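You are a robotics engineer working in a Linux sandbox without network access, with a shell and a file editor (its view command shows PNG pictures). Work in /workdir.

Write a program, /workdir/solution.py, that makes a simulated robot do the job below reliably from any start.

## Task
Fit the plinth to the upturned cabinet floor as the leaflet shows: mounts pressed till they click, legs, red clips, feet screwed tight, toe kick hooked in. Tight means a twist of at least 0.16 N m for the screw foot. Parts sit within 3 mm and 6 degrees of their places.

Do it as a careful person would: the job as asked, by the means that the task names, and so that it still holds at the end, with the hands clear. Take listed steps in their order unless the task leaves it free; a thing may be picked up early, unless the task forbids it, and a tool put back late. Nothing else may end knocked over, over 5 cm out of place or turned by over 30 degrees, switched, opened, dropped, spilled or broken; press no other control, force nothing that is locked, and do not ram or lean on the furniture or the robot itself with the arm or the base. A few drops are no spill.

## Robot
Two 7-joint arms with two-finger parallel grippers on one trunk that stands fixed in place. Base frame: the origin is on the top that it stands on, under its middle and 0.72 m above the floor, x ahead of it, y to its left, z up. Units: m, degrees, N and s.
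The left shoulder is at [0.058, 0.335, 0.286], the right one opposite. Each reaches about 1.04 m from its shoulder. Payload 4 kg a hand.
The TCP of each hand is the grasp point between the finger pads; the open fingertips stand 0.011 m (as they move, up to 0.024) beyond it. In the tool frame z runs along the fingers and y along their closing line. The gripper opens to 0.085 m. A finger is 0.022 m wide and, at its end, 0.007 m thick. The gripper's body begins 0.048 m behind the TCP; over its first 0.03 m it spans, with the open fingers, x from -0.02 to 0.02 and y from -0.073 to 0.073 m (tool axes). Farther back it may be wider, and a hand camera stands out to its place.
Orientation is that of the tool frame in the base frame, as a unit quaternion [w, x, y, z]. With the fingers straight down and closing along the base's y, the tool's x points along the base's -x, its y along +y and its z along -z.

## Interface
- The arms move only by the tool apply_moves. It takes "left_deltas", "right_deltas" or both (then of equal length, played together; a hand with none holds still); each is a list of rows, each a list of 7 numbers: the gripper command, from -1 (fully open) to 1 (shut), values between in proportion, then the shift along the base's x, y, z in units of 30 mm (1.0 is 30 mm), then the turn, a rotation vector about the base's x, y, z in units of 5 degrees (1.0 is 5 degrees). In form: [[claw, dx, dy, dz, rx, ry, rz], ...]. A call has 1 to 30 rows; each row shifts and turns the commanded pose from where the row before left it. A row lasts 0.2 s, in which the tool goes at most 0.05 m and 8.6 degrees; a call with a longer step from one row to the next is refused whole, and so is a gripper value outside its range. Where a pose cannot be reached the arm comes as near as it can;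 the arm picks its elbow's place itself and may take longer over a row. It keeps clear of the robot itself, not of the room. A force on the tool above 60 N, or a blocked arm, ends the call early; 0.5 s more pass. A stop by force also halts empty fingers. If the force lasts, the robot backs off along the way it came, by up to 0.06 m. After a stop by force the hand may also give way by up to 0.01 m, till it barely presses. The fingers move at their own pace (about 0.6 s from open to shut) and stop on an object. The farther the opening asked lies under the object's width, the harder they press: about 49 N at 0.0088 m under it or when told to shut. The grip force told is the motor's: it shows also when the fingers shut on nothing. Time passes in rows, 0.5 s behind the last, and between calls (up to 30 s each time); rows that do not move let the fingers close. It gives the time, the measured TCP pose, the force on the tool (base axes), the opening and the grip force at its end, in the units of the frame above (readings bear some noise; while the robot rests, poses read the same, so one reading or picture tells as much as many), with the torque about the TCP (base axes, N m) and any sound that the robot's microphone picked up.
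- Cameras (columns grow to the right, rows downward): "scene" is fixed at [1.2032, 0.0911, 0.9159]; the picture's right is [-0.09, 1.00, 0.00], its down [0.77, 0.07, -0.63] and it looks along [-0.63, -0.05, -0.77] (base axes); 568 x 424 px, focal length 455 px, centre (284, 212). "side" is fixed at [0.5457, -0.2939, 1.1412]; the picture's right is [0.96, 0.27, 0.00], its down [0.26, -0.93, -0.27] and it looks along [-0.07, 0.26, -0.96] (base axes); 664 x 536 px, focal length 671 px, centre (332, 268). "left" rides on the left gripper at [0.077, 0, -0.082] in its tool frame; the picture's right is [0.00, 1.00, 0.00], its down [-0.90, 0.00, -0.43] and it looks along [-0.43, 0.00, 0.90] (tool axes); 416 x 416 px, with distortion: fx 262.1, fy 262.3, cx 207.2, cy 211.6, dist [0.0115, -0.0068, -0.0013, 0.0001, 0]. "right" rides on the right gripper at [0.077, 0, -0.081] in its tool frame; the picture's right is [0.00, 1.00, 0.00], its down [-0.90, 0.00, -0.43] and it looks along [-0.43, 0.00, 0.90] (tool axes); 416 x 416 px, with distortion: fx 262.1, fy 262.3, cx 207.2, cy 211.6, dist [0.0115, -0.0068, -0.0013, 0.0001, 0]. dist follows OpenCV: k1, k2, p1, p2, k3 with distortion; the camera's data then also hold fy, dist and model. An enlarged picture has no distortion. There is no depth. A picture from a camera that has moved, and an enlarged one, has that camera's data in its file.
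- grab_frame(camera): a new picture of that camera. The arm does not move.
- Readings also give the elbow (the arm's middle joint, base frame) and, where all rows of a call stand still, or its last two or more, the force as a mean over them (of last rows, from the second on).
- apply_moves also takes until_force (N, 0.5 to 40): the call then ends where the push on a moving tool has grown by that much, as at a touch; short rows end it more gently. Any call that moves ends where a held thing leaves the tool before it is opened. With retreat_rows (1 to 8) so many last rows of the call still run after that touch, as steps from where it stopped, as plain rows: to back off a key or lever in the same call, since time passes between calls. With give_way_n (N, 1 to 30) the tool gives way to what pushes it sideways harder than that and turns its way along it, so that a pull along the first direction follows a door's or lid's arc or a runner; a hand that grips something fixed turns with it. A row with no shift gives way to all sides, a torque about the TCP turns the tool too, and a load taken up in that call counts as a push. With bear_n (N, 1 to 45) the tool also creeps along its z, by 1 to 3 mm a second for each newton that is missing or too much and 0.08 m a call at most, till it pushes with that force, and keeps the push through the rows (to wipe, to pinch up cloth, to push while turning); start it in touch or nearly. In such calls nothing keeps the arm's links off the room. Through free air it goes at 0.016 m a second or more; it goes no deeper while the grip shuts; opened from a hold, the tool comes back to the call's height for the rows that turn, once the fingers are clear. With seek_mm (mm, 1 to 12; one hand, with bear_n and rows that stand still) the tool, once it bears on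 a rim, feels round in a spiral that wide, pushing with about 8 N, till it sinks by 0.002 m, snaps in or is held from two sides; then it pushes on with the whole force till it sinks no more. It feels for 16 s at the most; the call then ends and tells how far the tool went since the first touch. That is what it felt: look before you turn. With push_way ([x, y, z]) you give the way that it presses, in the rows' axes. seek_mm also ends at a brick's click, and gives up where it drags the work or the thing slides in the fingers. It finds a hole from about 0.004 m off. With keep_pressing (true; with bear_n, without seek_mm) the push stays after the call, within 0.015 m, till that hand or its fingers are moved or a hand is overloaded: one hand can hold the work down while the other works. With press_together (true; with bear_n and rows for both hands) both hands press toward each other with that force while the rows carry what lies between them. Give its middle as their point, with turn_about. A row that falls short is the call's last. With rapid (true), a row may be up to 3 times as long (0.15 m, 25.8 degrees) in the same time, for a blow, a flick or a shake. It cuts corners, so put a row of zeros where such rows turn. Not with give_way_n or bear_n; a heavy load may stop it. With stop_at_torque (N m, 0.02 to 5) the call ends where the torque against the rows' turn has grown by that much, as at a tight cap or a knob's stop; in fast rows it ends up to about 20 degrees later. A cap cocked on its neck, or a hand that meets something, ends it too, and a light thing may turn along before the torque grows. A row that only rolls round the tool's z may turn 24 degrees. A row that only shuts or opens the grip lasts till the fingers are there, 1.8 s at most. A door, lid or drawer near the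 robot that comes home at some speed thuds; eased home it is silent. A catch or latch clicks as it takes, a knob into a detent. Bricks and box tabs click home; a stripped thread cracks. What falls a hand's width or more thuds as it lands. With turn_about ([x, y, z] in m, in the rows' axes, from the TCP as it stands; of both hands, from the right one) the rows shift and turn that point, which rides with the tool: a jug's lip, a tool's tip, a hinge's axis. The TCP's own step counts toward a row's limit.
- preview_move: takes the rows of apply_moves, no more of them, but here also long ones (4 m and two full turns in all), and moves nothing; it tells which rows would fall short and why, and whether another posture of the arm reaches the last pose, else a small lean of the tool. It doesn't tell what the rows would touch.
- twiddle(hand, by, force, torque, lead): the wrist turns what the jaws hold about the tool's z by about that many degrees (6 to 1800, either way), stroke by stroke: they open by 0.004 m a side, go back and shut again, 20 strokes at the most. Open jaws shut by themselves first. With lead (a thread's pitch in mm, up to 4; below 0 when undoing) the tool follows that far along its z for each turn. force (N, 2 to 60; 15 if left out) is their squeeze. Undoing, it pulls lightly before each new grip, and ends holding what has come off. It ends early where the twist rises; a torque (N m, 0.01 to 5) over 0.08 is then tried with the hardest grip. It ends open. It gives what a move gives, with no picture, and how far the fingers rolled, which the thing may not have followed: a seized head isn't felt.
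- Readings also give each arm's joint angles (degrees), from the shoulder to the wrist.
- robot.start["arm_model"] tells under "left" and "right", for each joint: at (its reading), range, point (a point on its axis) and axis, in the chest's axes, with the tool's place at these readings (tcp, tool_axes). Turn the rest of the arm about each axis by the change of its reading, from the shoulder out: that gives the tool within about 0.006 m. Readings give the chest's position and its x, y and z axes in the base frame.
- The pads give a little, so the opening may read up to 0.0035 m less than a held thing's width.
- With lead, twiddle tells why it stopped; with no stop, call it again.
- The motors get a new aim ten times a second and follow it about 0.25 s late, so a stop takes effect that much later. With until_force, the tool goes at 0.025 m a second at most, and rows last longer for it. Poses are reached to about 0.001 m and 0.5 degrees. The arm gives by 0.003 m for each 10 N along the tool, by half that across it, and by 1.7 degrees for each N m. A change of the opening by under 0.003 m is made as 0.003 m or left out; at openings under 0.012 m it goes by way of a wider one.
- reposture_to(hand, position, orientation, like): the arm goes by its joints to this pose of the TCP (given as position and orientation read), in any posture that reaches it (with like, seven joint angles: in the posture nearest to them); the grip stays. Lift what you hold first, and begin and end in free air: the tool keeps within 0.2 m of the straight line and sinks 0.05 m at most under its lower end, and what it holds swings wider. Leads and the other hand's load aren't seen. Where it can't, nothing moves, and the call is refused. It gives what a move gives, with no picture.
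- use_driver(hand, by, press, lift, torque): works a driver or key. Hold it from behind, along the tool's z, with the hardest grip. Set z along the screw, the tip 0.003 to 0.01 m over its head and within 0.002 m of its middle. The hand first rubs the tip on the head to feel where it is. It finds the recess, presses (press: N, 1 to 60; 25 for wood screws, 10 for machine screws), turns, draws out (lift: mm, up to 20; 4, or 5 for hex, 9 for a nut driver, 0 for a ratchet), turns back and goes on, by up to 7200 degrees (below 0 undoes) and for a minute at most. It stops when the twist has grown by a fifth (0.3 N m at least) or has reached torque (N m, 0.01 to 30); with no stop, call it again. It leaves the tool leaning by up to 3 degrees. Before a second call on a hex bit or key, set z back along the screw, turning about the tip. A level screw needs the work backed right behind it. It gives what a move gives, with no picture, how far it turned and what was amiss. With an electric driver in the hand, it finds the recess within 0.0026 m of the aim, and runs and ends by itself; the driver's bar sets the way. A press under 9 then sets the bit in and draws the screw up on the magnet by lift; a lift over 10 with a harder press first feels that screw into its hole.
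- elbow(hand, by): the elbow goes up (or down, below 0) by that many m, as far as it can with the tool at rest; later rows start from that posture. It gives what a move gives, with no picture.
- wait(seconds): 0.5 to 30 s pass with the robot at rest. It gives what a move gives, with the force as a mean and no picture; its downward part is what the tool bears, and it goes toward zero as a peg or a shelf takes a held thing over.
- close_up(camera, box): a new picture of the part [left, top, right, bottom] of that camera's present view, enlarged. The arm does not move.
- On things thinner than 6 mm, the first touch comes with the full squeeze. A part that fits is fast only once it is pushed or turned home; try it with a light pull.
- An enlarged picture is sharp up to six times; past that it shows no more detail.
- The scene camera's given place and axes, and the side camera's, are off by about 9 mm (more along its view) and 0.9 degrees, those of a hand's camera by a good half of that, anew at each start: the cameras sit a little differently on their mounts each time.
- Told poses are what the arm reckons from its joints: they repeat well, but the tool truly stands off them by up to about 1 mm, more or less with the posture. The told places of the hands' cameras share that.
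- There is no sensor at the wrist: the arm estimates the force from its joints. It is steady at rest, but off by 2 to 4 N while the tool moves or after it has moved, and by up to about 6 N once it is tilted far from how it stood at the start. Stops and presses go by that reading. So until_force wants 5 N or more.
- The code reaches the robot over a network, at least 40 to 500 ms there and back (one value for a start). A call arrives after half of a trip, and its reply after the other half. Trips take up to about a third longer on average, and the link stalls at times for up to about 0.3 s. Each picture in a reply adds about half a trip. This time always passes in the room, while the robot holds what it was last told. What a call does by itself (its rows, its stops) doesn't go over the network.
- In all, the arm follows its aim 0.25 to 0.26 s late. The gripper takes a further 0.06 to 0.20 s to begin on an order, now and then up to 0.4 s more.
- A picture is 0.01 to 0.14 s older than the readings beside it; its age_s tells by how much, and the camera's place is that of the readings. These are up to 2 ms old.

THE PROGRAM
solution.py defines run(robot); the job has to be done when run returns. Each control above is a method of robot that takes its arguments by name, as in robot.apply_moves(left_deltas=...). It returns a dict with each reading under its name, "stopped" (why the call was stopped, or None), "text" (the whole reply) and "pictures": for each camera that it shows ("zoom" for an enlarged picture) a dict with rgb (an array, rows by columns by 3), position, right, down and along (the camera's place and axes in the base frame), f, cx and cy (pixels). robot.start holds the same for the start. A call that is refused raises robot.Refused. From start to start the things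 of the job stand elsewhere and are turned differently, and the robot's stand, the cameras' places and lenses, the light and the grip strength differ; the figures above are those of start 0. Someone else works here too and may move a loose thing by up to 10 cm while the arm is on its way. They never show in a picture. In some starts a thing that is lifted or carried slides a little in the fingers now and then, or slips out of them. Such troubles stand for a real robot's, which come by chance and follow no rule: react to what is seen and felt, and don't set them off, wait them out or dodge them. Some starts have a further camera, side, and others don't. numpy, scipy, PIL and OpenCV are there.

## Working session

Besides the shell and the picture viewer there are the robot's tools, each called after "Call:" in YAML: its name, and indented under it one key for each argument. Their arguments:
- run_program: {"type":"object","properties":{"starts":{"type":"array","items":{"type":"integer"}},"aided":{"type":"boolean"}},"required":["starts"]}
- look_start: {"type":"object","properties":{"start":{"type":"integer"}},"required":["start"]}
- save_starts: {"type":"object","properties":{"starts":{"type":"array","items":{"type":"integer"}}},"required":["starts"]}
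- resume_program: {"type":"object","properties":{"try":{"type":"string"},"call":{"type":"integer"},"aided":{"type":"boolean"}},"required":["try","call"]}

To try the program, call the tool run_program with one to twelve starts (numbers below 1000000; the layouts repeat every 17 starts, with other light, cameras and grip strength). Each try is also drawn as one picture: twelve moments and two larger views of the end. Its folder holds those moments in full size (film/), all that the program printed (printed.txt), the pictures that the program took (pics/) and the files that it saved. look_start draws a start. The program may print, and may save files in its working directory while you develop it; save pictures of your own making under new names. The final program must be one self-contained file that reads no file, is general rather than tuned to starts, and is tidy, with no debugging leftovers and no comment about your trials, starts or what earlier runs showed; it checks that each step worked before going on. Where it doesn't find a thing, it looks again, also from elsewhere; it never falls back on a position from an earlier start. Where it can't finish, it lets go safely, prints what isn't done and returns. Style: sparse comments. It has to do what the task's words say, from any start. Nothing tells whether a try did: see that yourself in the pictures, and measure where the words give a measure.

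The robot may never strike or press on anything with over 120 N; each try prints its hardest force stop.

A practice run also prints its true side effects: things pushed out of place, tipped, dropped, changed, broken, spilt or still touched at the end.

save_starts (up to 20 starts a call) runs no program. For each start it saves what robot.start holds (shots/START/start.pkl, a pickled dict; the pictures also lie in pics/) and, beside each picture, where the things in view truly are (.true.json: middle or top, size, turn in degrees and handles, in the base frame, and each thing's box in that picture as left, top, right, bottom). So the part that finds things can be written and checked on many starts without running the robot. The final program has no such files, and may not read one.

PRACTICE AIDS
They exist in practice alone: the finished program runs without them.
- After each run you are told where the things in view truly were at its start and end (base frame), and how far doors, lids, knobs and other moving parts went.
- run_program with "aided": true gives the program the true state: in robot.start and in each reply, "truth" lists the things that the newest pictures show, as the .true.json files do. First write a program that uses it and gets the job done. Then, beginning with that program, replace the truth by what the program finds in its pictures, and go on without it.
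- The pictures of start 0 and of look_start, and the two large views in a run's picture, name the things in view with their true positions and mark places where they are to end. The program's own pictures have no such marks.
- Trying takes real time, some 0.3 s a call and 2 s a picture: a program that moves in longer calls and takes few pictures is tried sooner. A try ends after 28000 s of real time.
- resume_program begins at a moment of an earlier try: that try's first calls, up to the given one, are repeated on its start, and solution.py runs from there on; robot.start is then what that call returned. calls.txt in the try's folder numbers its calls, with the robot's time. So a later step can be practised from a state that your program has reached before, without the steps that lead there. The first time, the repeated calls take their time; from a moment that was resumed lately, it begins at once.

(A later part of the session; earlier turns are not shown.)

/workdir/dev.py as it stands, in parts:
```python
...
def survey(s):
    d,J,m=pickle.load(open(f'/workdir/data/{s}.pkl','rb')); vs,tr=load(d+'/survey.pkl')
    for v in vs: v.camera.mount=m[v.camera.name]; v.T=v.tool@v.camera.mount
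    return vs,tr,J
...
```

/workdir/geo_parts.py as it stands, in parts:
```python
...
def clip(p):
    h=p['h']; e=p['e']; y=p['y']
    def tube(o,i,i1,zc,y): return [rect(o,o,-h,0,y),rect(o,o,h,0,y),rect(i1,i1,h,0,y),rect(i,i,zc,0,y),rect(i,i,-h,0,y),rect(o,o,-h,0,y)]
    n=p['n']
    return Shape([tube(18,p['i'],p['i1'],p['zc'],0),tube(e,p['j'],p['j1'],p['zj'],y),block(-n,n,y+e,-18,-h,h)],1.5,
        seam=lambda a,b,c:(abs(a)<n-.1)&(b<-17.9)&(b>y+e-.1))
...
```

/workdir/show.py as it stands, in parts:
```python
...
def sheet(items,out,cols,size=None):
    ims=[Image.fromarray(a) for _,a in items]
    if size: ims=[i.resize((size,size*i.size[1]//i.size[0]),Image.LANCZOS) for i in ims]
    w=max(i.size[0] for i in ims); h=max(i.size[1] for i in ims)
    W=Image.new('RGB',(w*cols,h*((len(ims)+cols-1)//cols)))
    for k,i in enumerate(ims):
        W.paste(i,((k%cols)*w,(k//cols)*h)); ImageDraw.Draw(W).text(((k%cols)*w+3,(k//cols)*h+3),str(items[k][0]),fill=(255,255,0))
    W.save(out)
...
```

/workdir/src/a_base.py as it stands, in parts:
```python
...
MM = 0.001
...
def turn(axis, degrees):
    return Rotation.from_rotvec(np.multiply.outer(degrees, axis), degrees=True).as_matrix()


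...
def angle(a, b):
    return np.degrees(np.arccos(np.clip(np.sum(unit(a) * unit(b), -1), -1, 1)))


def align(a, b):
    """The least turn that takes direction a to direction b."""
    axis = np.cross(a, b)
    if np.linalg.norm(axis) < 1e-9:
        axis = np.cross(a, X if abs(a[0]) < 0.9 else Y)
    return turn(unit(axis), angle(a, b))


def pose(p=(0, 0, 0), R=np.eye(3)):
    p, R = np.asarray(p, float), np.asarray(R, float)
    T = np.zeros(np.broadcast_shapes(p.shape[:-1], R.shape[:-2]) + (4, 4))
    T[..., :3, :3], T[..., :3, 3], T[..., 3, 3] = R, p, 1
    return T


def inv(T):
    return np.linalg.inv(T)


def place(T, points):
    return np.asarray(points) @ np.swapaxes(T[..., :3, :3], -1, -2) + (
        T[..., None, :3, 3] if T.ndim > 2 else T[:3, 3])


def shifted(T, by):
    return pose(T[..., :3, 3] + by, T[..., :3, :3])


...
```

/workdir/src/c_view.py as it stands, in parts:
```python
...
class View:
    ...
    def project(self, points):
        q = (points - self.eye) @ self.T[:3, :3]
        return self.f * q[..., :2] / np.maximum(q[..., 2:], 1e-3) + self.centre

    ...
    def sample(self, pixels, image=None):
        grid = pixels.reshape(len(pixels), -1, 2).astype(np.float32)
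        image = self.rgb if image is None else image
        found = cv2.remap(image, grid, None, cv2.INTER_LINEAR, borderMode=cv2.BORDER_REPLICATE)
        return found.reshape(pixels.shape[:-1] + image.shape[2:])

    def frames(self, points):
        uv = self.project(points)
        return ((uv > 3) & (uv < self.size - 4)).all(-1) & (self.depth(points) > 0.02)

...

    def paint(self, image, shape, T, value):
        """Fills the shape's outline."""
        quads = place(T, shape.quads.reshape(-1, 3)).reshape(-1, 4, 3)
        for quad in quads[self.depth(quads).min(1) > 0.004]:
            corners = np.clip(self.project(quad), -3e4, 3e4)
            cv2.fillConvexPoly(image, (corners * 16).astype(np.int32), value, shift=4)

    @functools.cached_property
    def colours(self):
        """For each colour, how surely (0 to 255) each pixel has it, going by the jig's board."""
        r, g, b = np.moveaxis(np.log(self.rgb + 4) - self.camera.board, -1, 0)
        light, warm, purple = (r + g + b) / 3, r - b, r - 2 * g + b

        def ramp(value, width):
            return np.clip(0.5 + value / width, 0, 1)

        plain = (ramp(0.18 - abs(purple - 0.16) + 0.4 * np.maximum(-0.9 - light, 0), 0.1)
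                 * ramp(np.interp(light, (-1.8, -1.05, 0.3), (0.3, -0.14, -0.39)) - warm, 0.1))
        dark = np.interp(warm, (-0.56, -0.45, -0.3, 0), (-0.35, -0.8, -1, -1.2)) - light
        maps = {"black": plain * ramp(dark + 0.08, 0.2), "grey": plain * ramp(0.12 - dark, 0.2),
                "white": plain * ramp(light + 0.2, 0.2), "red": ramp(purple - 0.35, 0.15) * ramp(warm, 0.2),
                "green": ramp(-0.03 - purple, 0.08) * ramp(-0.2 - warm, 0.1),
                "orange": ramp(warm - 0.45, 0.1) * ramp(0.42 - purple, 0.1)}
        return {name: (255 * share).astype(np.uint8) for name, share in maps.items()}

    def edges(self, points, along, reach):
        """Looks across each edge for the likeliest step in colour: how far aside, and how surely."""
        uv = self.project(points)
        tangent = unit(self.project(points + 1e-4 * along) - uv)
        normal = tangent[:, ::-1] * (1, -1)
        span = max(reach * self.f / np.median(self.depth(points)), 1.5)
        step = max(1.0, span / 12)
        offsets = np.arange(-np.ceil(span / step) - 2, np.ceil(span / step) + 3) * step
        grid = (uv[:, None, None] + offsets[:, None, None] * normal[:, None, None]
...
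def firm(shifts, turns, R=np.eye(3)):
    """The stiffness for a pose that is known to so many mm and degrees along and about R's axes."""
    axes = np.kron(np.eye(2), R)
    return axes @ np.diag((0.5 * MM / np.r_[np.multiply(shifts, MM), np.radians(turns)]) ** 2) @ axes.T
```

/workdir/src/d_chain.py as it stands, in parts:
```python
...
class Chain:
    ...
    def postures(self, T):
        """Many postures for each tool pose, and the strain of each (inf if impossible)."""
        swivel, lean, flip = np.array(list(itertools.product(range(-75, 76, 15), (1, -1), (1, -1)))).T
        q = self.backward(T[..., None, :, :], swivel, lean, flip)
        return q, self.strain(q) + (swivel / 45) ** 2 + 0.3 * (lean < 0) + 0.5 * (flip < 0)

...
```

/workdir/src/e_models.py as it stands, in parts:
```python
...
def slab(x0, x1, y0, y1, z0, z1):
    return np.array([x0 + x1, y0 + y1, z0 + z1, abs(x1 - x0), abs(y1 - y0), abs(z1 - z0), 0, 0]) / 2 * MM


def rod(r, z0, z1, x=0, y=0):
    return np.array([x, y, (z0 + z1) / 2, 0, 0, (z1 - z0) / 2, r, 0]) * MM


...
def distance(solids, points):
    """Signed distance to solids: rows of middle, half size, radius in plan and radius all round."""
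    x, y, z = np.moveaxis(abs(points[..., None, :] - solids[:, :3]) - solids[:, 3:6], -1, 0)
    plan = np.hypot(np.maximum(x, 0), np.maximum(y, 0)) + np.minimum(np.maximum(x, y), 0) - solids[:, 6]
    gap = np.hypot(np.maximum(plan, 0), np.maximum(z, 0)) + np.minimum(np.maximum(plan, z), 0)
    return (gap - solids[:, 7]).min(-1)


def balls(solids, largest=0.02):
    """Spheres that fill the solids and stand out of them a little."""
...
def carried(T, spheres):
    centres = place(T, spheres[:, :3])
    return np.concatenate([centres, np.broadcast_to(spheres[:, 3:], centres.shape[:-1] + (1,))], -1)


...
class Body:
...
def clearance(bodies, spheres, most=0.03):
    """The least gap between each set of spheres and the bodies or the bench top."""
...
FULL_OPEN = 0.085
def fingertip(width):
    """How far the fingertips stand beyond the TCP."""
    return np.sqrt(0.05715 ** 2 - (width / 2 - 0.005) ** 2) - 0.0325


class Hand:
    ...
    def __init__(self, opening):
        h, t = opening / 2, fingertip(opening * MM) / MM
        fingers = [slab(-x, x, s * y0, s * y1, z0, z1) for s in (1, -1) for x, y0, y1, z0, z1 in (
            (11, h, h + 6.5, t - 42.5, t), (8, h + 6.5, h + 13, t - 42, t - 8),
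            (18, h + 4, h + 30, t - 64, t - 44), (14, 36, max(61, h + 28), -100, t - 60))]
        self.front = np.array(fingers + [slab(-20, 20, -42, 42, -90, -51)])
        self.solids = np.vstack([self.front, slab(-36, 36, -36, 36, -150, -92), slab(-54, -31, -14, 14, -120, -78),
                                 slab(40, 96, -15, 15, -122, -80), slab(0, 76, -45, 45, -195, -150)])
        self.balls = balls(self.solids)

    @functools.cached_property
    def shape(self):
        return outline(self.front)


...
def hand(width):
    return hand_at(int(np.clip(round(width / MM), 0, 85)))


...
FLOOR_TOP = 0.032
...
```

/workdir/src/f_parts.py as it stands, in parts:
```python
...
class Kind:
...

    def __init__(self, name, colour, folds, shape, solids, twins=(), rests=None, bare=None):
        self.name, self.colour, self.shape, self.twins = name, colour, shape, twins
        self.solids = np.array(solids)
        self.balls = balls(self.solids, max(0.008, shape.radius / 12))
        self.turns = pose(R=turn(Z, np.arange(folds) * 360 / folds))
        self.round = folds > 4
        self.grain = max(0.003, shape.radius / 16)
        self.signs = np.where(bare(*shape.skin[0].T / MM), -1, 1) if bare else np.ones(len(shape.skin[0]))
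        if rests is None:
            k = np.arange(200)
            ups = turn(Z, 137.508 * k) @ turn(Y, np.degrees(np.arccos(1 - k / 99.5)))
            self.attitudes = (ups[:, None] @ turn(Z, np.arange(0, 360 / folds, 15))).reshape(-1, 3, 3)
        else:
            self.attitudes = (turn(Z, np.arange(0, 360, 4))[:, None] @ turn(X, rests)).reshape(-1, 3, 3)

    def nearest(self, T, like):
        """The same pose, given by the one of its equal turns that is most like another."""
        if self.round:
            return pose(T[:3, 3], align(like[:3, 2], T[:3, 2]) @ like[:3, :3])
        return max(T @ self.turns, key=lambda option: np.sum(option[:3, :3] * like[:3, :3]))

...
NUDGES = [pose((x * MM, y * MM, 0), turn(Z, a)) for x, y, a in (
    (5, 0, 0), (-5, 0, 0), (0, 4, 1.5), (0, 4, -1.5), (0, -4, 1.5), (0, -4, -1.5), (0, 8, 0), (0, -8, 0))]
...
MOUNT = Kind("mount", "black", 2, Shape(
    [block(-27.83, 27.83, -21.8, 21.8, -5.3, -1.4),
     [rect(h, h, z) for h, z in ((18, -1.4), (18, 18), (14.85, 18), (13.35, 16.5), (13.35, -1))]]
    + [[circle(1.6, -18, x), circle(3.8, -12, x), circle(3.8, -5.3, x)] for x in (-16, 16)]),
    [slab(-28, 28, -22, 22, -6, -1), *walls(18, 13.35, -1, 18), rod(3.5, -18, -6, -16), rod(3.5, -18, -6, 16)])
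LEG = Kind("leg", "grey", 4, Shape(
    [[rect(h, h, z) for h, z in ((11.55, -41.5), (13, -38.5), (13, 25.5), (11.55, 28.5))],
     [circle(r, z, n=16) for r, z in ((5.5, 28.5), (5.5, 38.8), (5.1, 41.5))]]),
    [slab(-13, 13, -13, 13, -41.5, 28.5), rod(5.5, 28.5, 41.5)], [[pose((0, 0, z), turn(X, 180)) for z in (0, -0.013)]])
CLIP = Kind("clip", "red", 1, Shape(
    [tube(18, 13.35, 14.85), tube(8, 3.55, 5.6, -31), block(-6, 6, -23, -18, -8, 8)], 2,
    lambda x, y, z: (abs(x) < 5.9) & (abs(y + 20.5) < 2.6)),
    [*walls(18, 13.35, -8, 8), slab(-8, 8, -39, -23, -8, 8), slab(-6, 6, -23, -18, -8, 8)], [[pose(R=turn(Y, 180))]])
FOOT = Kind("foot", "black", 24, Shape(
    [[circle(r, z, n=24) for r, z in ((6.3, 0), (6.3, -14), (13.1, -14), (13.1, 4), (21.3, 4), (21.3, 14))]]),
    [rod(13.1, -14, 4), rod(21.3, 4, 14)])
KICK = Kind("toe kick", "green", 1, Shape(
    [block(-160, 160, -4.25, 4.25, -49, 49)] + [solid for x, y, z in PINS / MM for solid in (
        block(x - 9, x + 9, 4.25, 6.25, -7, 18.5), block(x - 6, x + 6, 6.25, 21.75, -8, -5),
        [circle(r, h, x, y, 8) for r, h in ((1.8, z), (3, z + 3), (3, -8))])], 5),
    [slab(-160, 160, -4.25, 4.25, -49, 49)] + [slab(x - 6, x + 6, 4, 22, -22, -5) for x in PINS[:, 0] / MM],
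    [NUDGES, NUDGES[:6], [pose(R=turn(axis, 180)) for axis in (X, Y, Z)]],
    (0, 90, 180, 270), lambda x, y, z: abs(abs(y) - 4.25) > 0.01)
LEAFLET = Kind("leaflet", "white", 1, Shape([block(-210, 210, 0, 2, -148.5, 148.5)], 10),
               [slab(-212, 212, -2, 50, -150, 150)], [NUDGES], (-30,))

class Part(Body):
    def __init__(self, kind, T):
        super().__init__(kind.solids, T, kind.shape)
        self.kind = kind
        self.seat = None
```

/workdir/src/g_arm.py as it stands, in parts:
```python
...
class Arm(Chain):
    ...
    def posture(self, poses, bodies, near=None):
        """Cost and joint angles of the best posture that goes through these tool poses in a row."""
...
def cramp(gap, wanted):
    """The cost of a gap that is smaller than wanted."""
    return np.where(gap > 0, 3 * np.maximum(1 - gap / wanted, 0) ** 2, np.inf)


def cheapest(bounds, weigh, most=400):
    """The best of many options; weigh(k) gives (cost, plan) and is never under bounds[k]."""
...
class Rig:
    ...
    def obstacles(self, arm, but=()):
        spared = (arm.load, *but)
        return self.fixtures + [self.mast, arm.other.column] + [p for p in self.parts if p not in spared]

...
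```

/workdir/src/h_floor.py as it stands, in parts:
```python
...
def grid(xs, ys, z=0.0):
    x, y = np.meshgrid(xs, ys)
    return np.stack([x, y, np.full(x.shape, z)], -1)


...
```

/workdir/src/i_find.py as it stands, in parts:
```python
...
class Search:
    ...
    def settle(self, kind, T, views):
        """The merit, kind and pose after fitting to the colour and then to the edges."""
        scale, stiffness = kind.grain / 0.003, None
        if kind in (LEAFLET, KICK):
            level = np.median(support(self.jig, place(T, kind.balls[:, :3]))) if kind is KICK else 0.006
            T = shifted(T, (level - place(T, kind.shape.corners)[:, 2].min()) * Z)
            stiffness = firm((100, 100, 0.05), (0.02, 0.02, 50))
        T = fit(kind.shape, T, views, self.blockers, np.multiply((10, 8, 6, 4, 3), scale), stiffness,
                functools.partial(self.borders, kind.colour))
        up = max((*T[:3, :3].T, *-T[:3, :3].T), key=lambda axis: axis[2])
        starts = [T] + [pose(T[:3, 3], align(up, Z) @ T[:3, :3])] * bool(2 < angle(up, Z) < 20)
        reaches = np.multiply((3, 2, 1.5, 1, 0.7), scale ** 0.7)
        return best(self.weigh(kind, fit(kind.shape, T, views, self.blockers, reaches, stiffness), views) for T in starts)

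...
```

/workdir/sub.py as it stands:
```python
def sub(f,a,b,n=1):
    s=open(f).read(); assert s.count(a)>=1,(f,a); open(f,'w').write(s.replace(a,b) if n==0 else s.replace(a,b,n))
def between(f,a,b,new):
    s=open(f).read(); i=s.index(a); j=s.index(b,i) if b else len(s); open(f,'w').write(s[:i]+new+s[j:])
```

View /workdir/v/a.png

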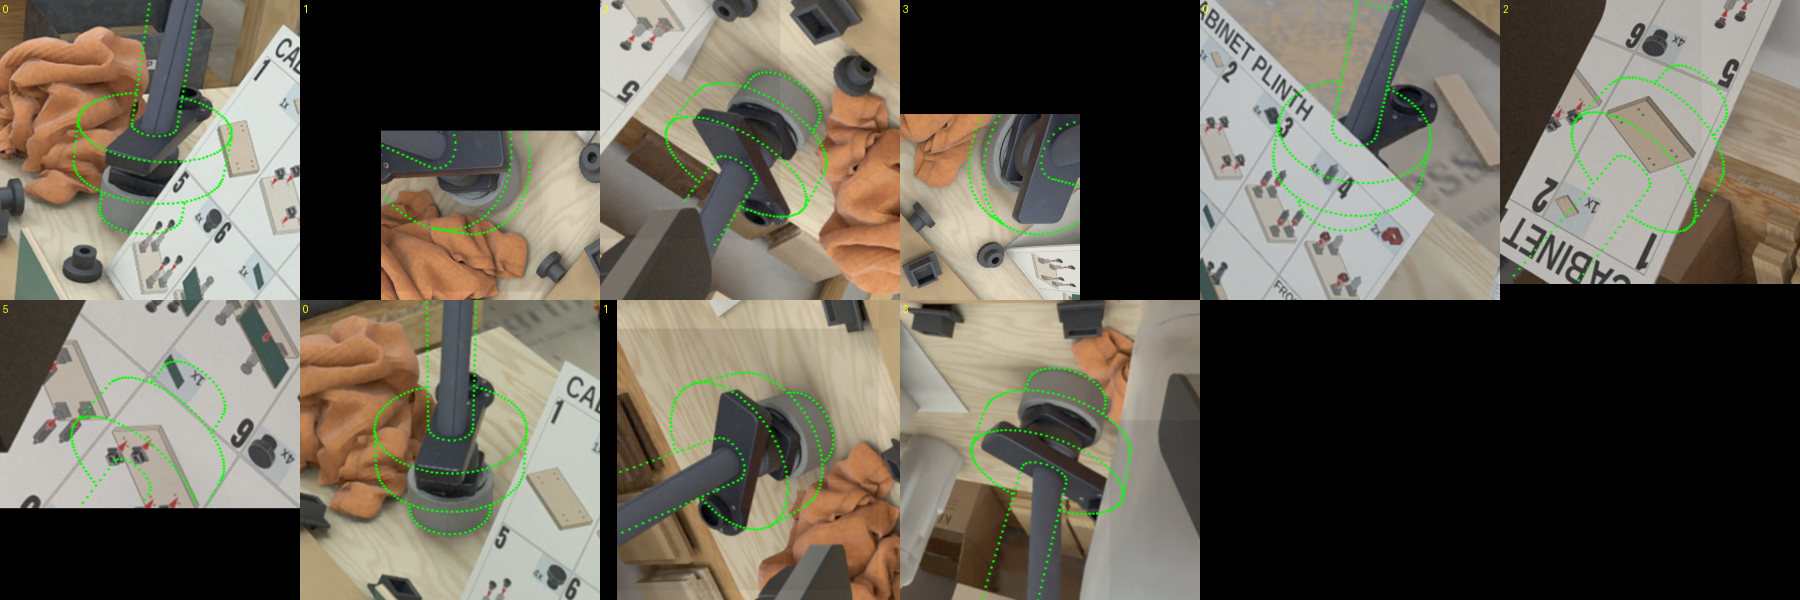

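```bash
cd /workdir; cat > t8.py <<'E'
from t7 import *
out=[]
for s,k in ((12,0),(7,0),(9,7),(12,8),(4,0),(8,0)):
  vs,tr,J=survey(s); v=vs[k]
  xs=np.arange(400,900,2.); ys=np.arange(700,-500,-2.); P=place(J,grid(xs*MM,ys*MM,.18)); uv=v.project(P)
  im=np.clip(v.sample(uv),0,255).astype(np.uint8); im[~v.frames(P)]=0
  for x in range(400,900,50): im[::4,(x-400)//2]=(255,0,0); cv2.putText(im,str(x),((x-400)//2,30+12*(x//50%2)),0,.3,(255,255,0))
  for y in range(-400,700,100): im[(700-y)//2,::4]=(255,0,0); cv2.putText(im,str(y),(0,(700-y)//2),0,.35,(255,255,0))
  out.append((f'{s}/{k}',im))
sheet(out,'v/a.png',6)
E
python3 t8.py
```

```text
(no output)
```

View /workdir/v/a.png

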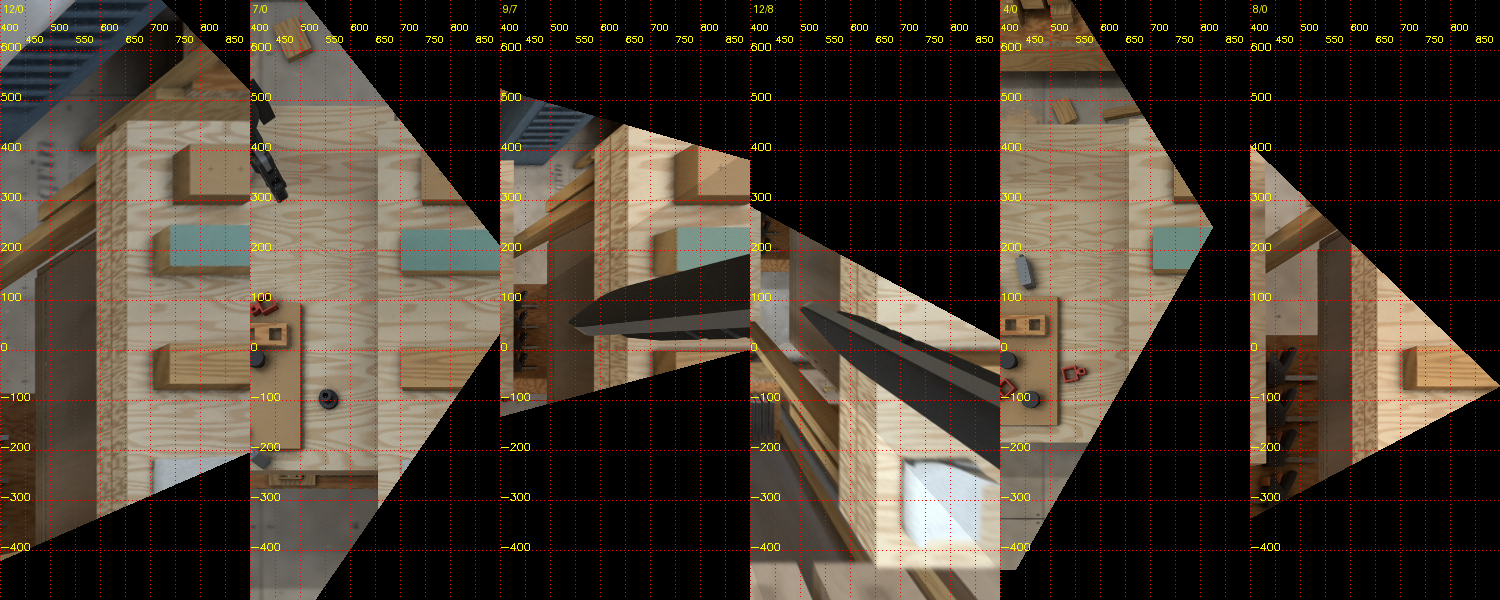

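```bash
cd /workdir
python3 - <<'E'
from sub import *
f='src/f_parts.py'
sub(f,"solids, twins=(), rests=None, bare=None):","solids, sites, twins=(), rests=None, bare=None):")
sub(f,"self.name, self.colour, self.shape, self.twins = name, colour, shape, twins","self.name, self.colour, self.shape, self.sites, self.twins = name, colour, shape, sites, twins")
sub(f,"    def nearest(self, T, like):",'''    @functools.cached_property
    def grasps(self):
        """Tool poses in the part's frame, the widths they hold and the cost of a small contact."""
        found = []
        for middle, axis, width in self.sites:
            width, tip = width * MM, fingertip(width * MM)
            pads = np.array(list(itertools.product(
                (-width / 2, width / 2), np.arange(-10, 11, 2) * MM, tip - np.arange(3, 36, 2) * MM)))[:, [1, 0, 2]]
            for pitch, depth in itertools.product(range(0, 360, 15), range(0, 25, 3)):
                R = turn(axis, pitch) @ np.column_stack([np.cross(Z, axis), axis, -Z])
                T = pose(np.multiply(middle, MM) + R[:, 2] * (depth * MM - tip), R)
                area = 4 * (distance(self.solids, place(T, pads)) < 0.8 * MM).reshape(2, -1).sum(1).min()
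                skin = place(inv(T), self.shape.skin[0])
                if area > 30 and distance(hand(width + 0.004).front, skin).min() > 1.6 * MM and all(
                        distance(hand(width + 0.012).front, skin + back * Z).min() > 0.002 for back in (0, 0.012, 0.03)):
                    found.append((T, width, 200 / area))
        return tuple(np.array(column) for column in zip(*found))

    def nearest(self, T, like):''')
sub(f,"rod(3.5, -18, -6, 16)])","rod(3.5, -18, -6, 16)],\n    [((0, 0, 12.5), X, 36), ((0, 0, 12.5), Y, 36), ((0, 0, -3.5), X, 56), ((0, 0, -3.5), Y, 44)])")
sub(f,"rod(5.5, 28.5, 41.5)], [[","rod(5.5, 28.5, 41.5)],\n    [((0, 0, z), Y, 26) for z in (-22, -6, 8, 18)], [[")
sub(f,"slab(-6, 6, -23, -18, -8, 8)], [[","slab(-6, 6, -23, -18, -8, 8)],\n    [site for s in (1, -1) for site in (((0, 0, 0), s * X, 36), ((0, -10.5, 0), s * Y, 57))], [[")
sub(f,"rod(21.3, 4, 14)])","rod(21.3, 4, 14)], [((0, 0, 9), Y, 42.6), ((0, 0, -9), Y, 26.2)])")
sub(f,"    [NUDGES, NUDGES[:6],","    [((0, 0, z), s * Y, 8.5) for z in (37, -37) for s in (1, -1)],\n    [NUDGES, NUDGES[:6],")
sub(f,"[NUDGES], (-30,))","[], [NUDGES], (-30,))")
sub(f,"        self.seat = None\n","        self.seated = False\n")
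sub('src/e_models.py',"        self.balls = balls(self.solids)\n","        self.balls = balls(self.solids)\n        self.balls[:, 3] += 0.004 * (self.balls[:, 2] < -0.07)\n")
sub('src/c_view.py',"(0.5 * MM / np.r_","(1.5 * MM / np.r_")
sub('src/i_find.py',"firm((100, 100, 0.05), (0.02, 0.02, 50))","firm((300, 300, 0.1), (0.05, 0.05, 100))")
E
cat > src/j_plan.py <<'E'
# ---------------------------------------------------------------- choosing grasps

BACK = 0.08
LIFT = 0.08
STEEPEST = {MOUNT: 33, LEG: 63, CLIP: 33, FOOT: 12, KICK: 18}


class Seat:
    """Where a part goes: its pose, how far it slides in, and the body that takes it."""

    def __init__(self, T, depth=0.0, base=None):
        self.T, self.depth, self.base = T, depth, base
        self.hover = depth + 0.045
        self.part = None


def backed(tools, by=BACK):
    return tools @ pose(-by * Z)


def crowding(tools, widths, bodies, spare, rise=0.0):
    """The cost of narrow gaps as the hand comes in along its axis, spare wider a side, and goes up shut."""
    gaps = np.ones(len(tools))
    for poses, extra in ([(backed(tools, by), spare) for by in (0, 0.02, 0.045, BACK)]
                         + [(shifted(tools, h * Z), 0) for h in np.arange(0, rise + 0.001, 0.025)]):
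        for width in np.unique(widths):
            k = np.flatnonzero((gaps > 0) & (widths == width))
            if len(k):
                gaps[k] = np.minimum(gaps[k], clearance(bodies, carried(poses[k], hand(width + 2 * extra).balls)))
    return cramp(gaps, 0.005)


def reaching(arm, tools, cost):
    """Adds the arm's least strain in each pose to the cost."""
    cost = cost.copy()
    k = np.flatnonzero(np.isfinite(cost))
    if len(k):
        cost[k] += arm.postures(tools[k])[1].min(-1)
    return cost


class Planner:
    """Finds ways to bring a part of one kind to an open seat: at once, by a rest, or by the other hand."""

    def __init__(self, rig, kind, seats, moving):
        self.rig, self.kind, self.seats = rig, kind, seats
        self.bodies = {arm: rig.obstacles(arm, moving) for arm in rig.arms}
        low = kind.shape.corners[:, 2].min()
        self.rests = [Seat(rig.jig @ pose((0, y, FLOOR_TOP - low), turn(Z, a)))
                      for y in (0.01, 0.07, -0.05) for a in range(0, 1 if kind.round else 360 // len(kind.turns), 30)]

    def placings(self, arm, grasps, widths, seats, steepest):
        """For each grasp and way onto a seat: the cost, and the seats and poses of these ways."""
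        ways = [(seat, seat.T @ spin) for seat in seats for spin in self.kind.turns]
        goals = np.array([T for _, T in ways])
        blocked = [clearance([part for part in self.bodies[arm] if isinstance(part, Part) and not part.seated],
                             carried(T, self.kind.balls)) < 0.002 for T in goals]
        tilts = angle(grasps[:, :3, 2], -Z)
        cost = np.where(tilts < steepest, 2 * (tilts / max(steepest, 30)) ** 2, np.inf)[:, None] + np.where(
            blocked, np.inf, 0)
        g, w = np.nonzero(np.isfinite(cost))
        tools = goals[w] @ grasps[g]
        cost[g, w] = reaching(arm, tools, cost[g, w] + self.rig.shunned(arm, tools) + crowding(
            tools, widths[g], self.bodies[arm], 0.005, seats[0].hover))
        return cost, ways

    @functools.cached_property
    def direct(self):
        return {arm: self.placings(arm, *self.kind.grasps[:2], self.seats, STEEPEST[self.kind])[0].min(1)
                for arm in self.rig.arms}

    def takings(self, arm, grasp, width):
        """The cost of each grasp by which the other hand could take the part over, and those grasps."""
        grasps, widths, costs = self.kind.grasps
        usable = np.flatnonzero(np.isfinite(self.direct[arm.other]))
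        theirs = (self.kind.turns[:, None] @ grasps[usable]).reshape(-1, 4, 4)
        k = np.tile(usable, len(self.kind.turns))
        aloft = pose(2 * Z)
        cost = self.direct[arm.other][k] + costs[k] + crowding(aloft @ theirs, widths[k], [
            Body(hand(width + 2 * spare).solids, aloft @ backed(grasp, by))
            for spare, by in ((0, 0), (0.005, 0), (0.005, 0.03))], 0.006)
        return cost, theirs, widths[k]

    def pick(self, parts):
        """The best part, arm, tool pose, grasp, width, spare opening and posture to begin with."""
        grasps, widths, costs = self.kind.grasps
        onward = {arm: np.minimum(self.direct[arm], 7 + self.placings(arm, grasps, widths, self.rests, 70)[0].min(1))
                  for arm in self.rig.arms}

        @functools.cache
        def handing(arm, g):
            return 10 + self.takings(arm, grasps[g], widths[g])[0].min(initial=np.inf)

        def weigh(k):
            bound, part, arm, tool, g, spare = options[k]
            bound += min(onward[arm][g], handing(arm, g) if onward[arm][g] > 11 else np.inf) - min(onward[arm][g], 11)
            if not np.isfinite(bound):
                return np.inf, None
            bodies = self.rig.obstacles(arm)
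            cost, q = arm.posture([backed(tool), tool, shifted(tool, LIFT * Z)], bodies, arm.q)
            return bound + cost - arm.postures(tool)[1].min(), (part, arm, tool, grasps[g], widths[g], spare, q)

        found = (np.inf, None)
        for spare, twist, extra in ((0.009, 0, 0), (0.004, 0, 3), (0.03, 22, 14), (0.03, -22, 14),
                                    (0.03, 42, 17), (0.03, -42, 17)):
            options = []
            for part in parts if extra + 1 < found[0] else ():
                spun = pose(part.T[:3, 3], turn(Z, twist) @ part.T[:3, :3])
                tools = (spun @ self.kind.turns[:, None] @ grasps).reshape(-1, 4, 4)
                some = np.flatnonzero(tools[:, 2, 2] < -0.3)
                tools, g = tools[some], some % len(grasps)
                others = [body for body in self.rig.obstacles(None) if body is not part]
                cost = extra + costs[g] + (angle(tools[:, :3, 2], -Z) / 50) ** 2 + crowding(
                    tools, widths[g], others, spare, LIFT)
                if twist:
                    cost += cramp(clearance([part], carried(tools, hand(FULL_OPEN).balls)), 0.005)
                for arm in self.rig.arms:
                    bounds = reaching(arm, tools, cost + self.rig.shunned(arm, tools) + np.minimum(onward[arm][g], 11))
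                    options += [(bounds[k], part, arm, tools[k], g[k], spare)
                                for k in np.flatnonzero(bounds < found[0])]
            found = min(found, cheapest([option[0] for option in options], weigh), key=lambda option: option[0])
        return found

    def put(self, arm, seats, steepest):
        """The cost, seat, pose and posture over it for the part as it is held."""
        grasp = inv(arm.grip)
        cost, ways = self.placings(arm, grasp[None], np.array([arm.held]), seats, steepest)

        def weigh(k):
            seat, goal = ways[k]
            tool = goal @ grasp
            more, q = arm.posture([shifted(tool, seat.hover * Z), tool, backed(tool)], self.bodies[arm], arm.q)
            return cost[0, k] + more - arm.postures(tool)[1].min(), (seat, goal, q)

        return cheapest(cost[0], weigh)

    def meeting(self, arm):
        """The cost of a hand-over, the other hand's grasp and width, and both arms' postures."""
        grasp = inv(arm.grip)
        cost, theirs, widths = self.takings(arm, grasp, arm.held)
        found = (np.inf, None)
        for k in [k for k in np.argsort(cost)[:4] if np.isfinite(cost[k])]:
            across = align(grasp[:3, 2] - theirs[k][:3, 2], -arm.out * Y)
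            places = [(pose(place(self.rig.jig, (0, 0.02, z)), turn(Z, a) @ turn(X, b) @ turn(Y, c) @ across), z)
                      for z in (0.19, 0.25, 0.32) for a in (0, -30, 30) for b in (0, -30, 30) for c in range(0, 360, 30)]
            poses = np.array([T for T, _ in places])
            bounds = cost[k] + np.array([15 * (z - 0.19) for _, z in places]) + self.rig.shunned(arm, poses @ grasp)
            for one, tool, width in ((arm, grasp, arm.held), (arm.other, theirs[k], widths[k] + 0.012)):
                gaps = clearance(self.bodies[one], carried(poses @ tool, hand(width).balls))
                bounds = reaching(one, poses @ tool, bounds + cramp(gaps - 0.01, 0.02))

            def weigh(j):
                mine, other = poses[j] @ grasp, poses[j] @ theirs[k]
                first, q = arm.posture([mine, backed(mine)], self.bodies[arm], arm.q)
                if q is None or clearance(self.bodies[arm], carried(poses[j], self.kind.balls)) < 0.02:
                    return np.inf, None
                second, p = arm.other.posture([backed(other), other], self.bodies[arm.other] + arm.bodies(q)[:1],
                                              arm.other.q)
                least = arm.postures(mine)[1].min() + arm.other.postures(other)[1].min()
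                return bounds[j] + first + second - least, (theirs[k], widths[k], q, p)

            found = min(found, cheapest(bounds, weigh, 60), key=lambda option: option[0])
        return found
E
cat > t11.py <<'E'
from dev import *
for k in (MOUNT,LEG,CLIP,FOOT,KICK):
    t0=time.time(); T,w,c=k.grasps; t=angle(T[:,:3,2],-Z)
    print(k.name,len(T),round(time.time()-t0,1),{round(x*1e3):int((w==x).sum()) for x in np.unique(w)},'axial',[(round(a*1e3),round(b*1e3,1),round(d,1)) for a,b,d in zip(w[t<1],T[t<1,2,3]-fingertip(w[t<1]),c[t<1])][:14],len(k.balls),len(k.shape.skin[0]))
print(len(hand(.04).balls))
E
python3 t11.py
```

```text
mount 540 5.9 {36: 108, 44: 216, 56: 216} axial [(36, np.float64(12.5), np.float64(2.3)), (36, np.float64(9.5), np.float64(1.1)), (36, np.float64(6.5), np.float64(0.9)), (36, np.float64(3.5), np.float64(0.6)), (36, np.float64(0.5), np.float64(0.6)), (36, np.float64(12.5), np.float64(2.3)), (36, np.float64(9.5), np.float64(1.1)), (36, np.float64(6.5), np.float64(0.9)), (36, np.float64(3.5), np.float64(0.6)), (36, np.float64(0.5), np.float64(0.6)), (56, np.float64(-3.5), np.float64(4.5)), (56, np.float64(-6.5), np.float64(2.3)), (56, np.float64(-9.5), np.float64(1.1)), (56, np.float64(-12.5), np.float64(1.5))] 242 4900
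leg 826 2.8 {26: 826} axial [(26, np.float64(-22.0), np.float64(0.3)), (26, np.float64(-25.0), np.float64(0.3)), (26, np.float64(-28.0), np.float64(0.3)), (26, np.float64(-31.0), np.float64(0.3)), (26, np.float64(-6.0), np.float64(0.3)), (26, np.float64(-9.0), np.float64(0.3)), (26, np.float64(-12.0), np.float64(0.3)), (26, np.float64(-15.0), np.float64(0.3)), (26, np.float64(-18.0), np.float64(0.3)), (26, np.float64(-21.0), np.float64(0.3)), (26, np.float64(-24.0), np.float64(0.3)), (26, np.float64(-27.0), np.float64(0.3)), (26, np.float64(-30.0), np.float64(0.3)), (26, np.float64(8.0), np.float64(0.5))] 56 2088
clip 864 3.8 {36: 432, 57: 432} axial [(36, np.float64(0.0), np.float64(1.5)), (36, np.float64(-3.0), np.float64(0.9)), (36, np.float64(-6.0), np.float64(0.8)), (36, np.float64(-9.0), np.float64(0.6)), (36, np.float64(-12.0), np.float64(0.6)), (36, np.float64(-15.0), np.float64(0.5)), (36, np.float64(-18.0), np.float64(0.6)), (36, np.float64(-21.0), np.float64(0.5)), (36, np.float64(-24.0), np.float64(0.6)), (57, np.float64(0.0), np.float64(1.9)), (57, np.float64(-3.0), np.float64(1.1)), (57, np.float64(-6.0), np.float64(0.9)), (57, np.float64(-9.0), np.float64(0.7)), (57, np.float64(-12.0), np.float64(0.7))] 141 2824
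foot 243 1.0 {26: 27, 43: 216} axial [(43, np.float64(9.0), np.float64(5.0)), (43, np.float64(6.0), np.float64(3.3)), (43, np.float64(3.0), np.float64(2.0)), (43, np.float64(0.0), np.float64(2.0)), (43, np.float64(-3.0), np.float64(1.7)), (43, np.float64(-6.0), np.float64(2.0)), (43, np.float64(-9.0), np.float64(1.7)), (43, np.float64(-12.0), np.float64(2.0)), (43, np.float64(-15.0), np.float64(1.7))] 54 2040
toe kick 292 10.6 {8: 292} axial [(8, np.float64(37.0), np.float64(0.9)), (8, np.float64(34.0), np.float64(0.6)), (8, np.float64(31.0), np.float64(0.6)), (8, np.float64(28.0), np.float64(0.5)), (8, np.float64(25.0), np.float64(0.4)), (8, np.float64(22.0), np.float64(0.3)), (8, np.float64(19.0), np.float64(0.3)), (8, np.float64(16.0), np.float64(0.3)), (8, np.float64(13.0), np.float64(0.3)), (8, np.float64(37.0), np.float64(0.9)), (8, np.float64(34.0), np.float64(0.6)), (8, np.float64(31.0), np.float64(0.6)), (8, np.float64(28.0), np.float64(0.5)), (8, np.float64(25.0), np.float64(0.4))] 738 11960
243
```

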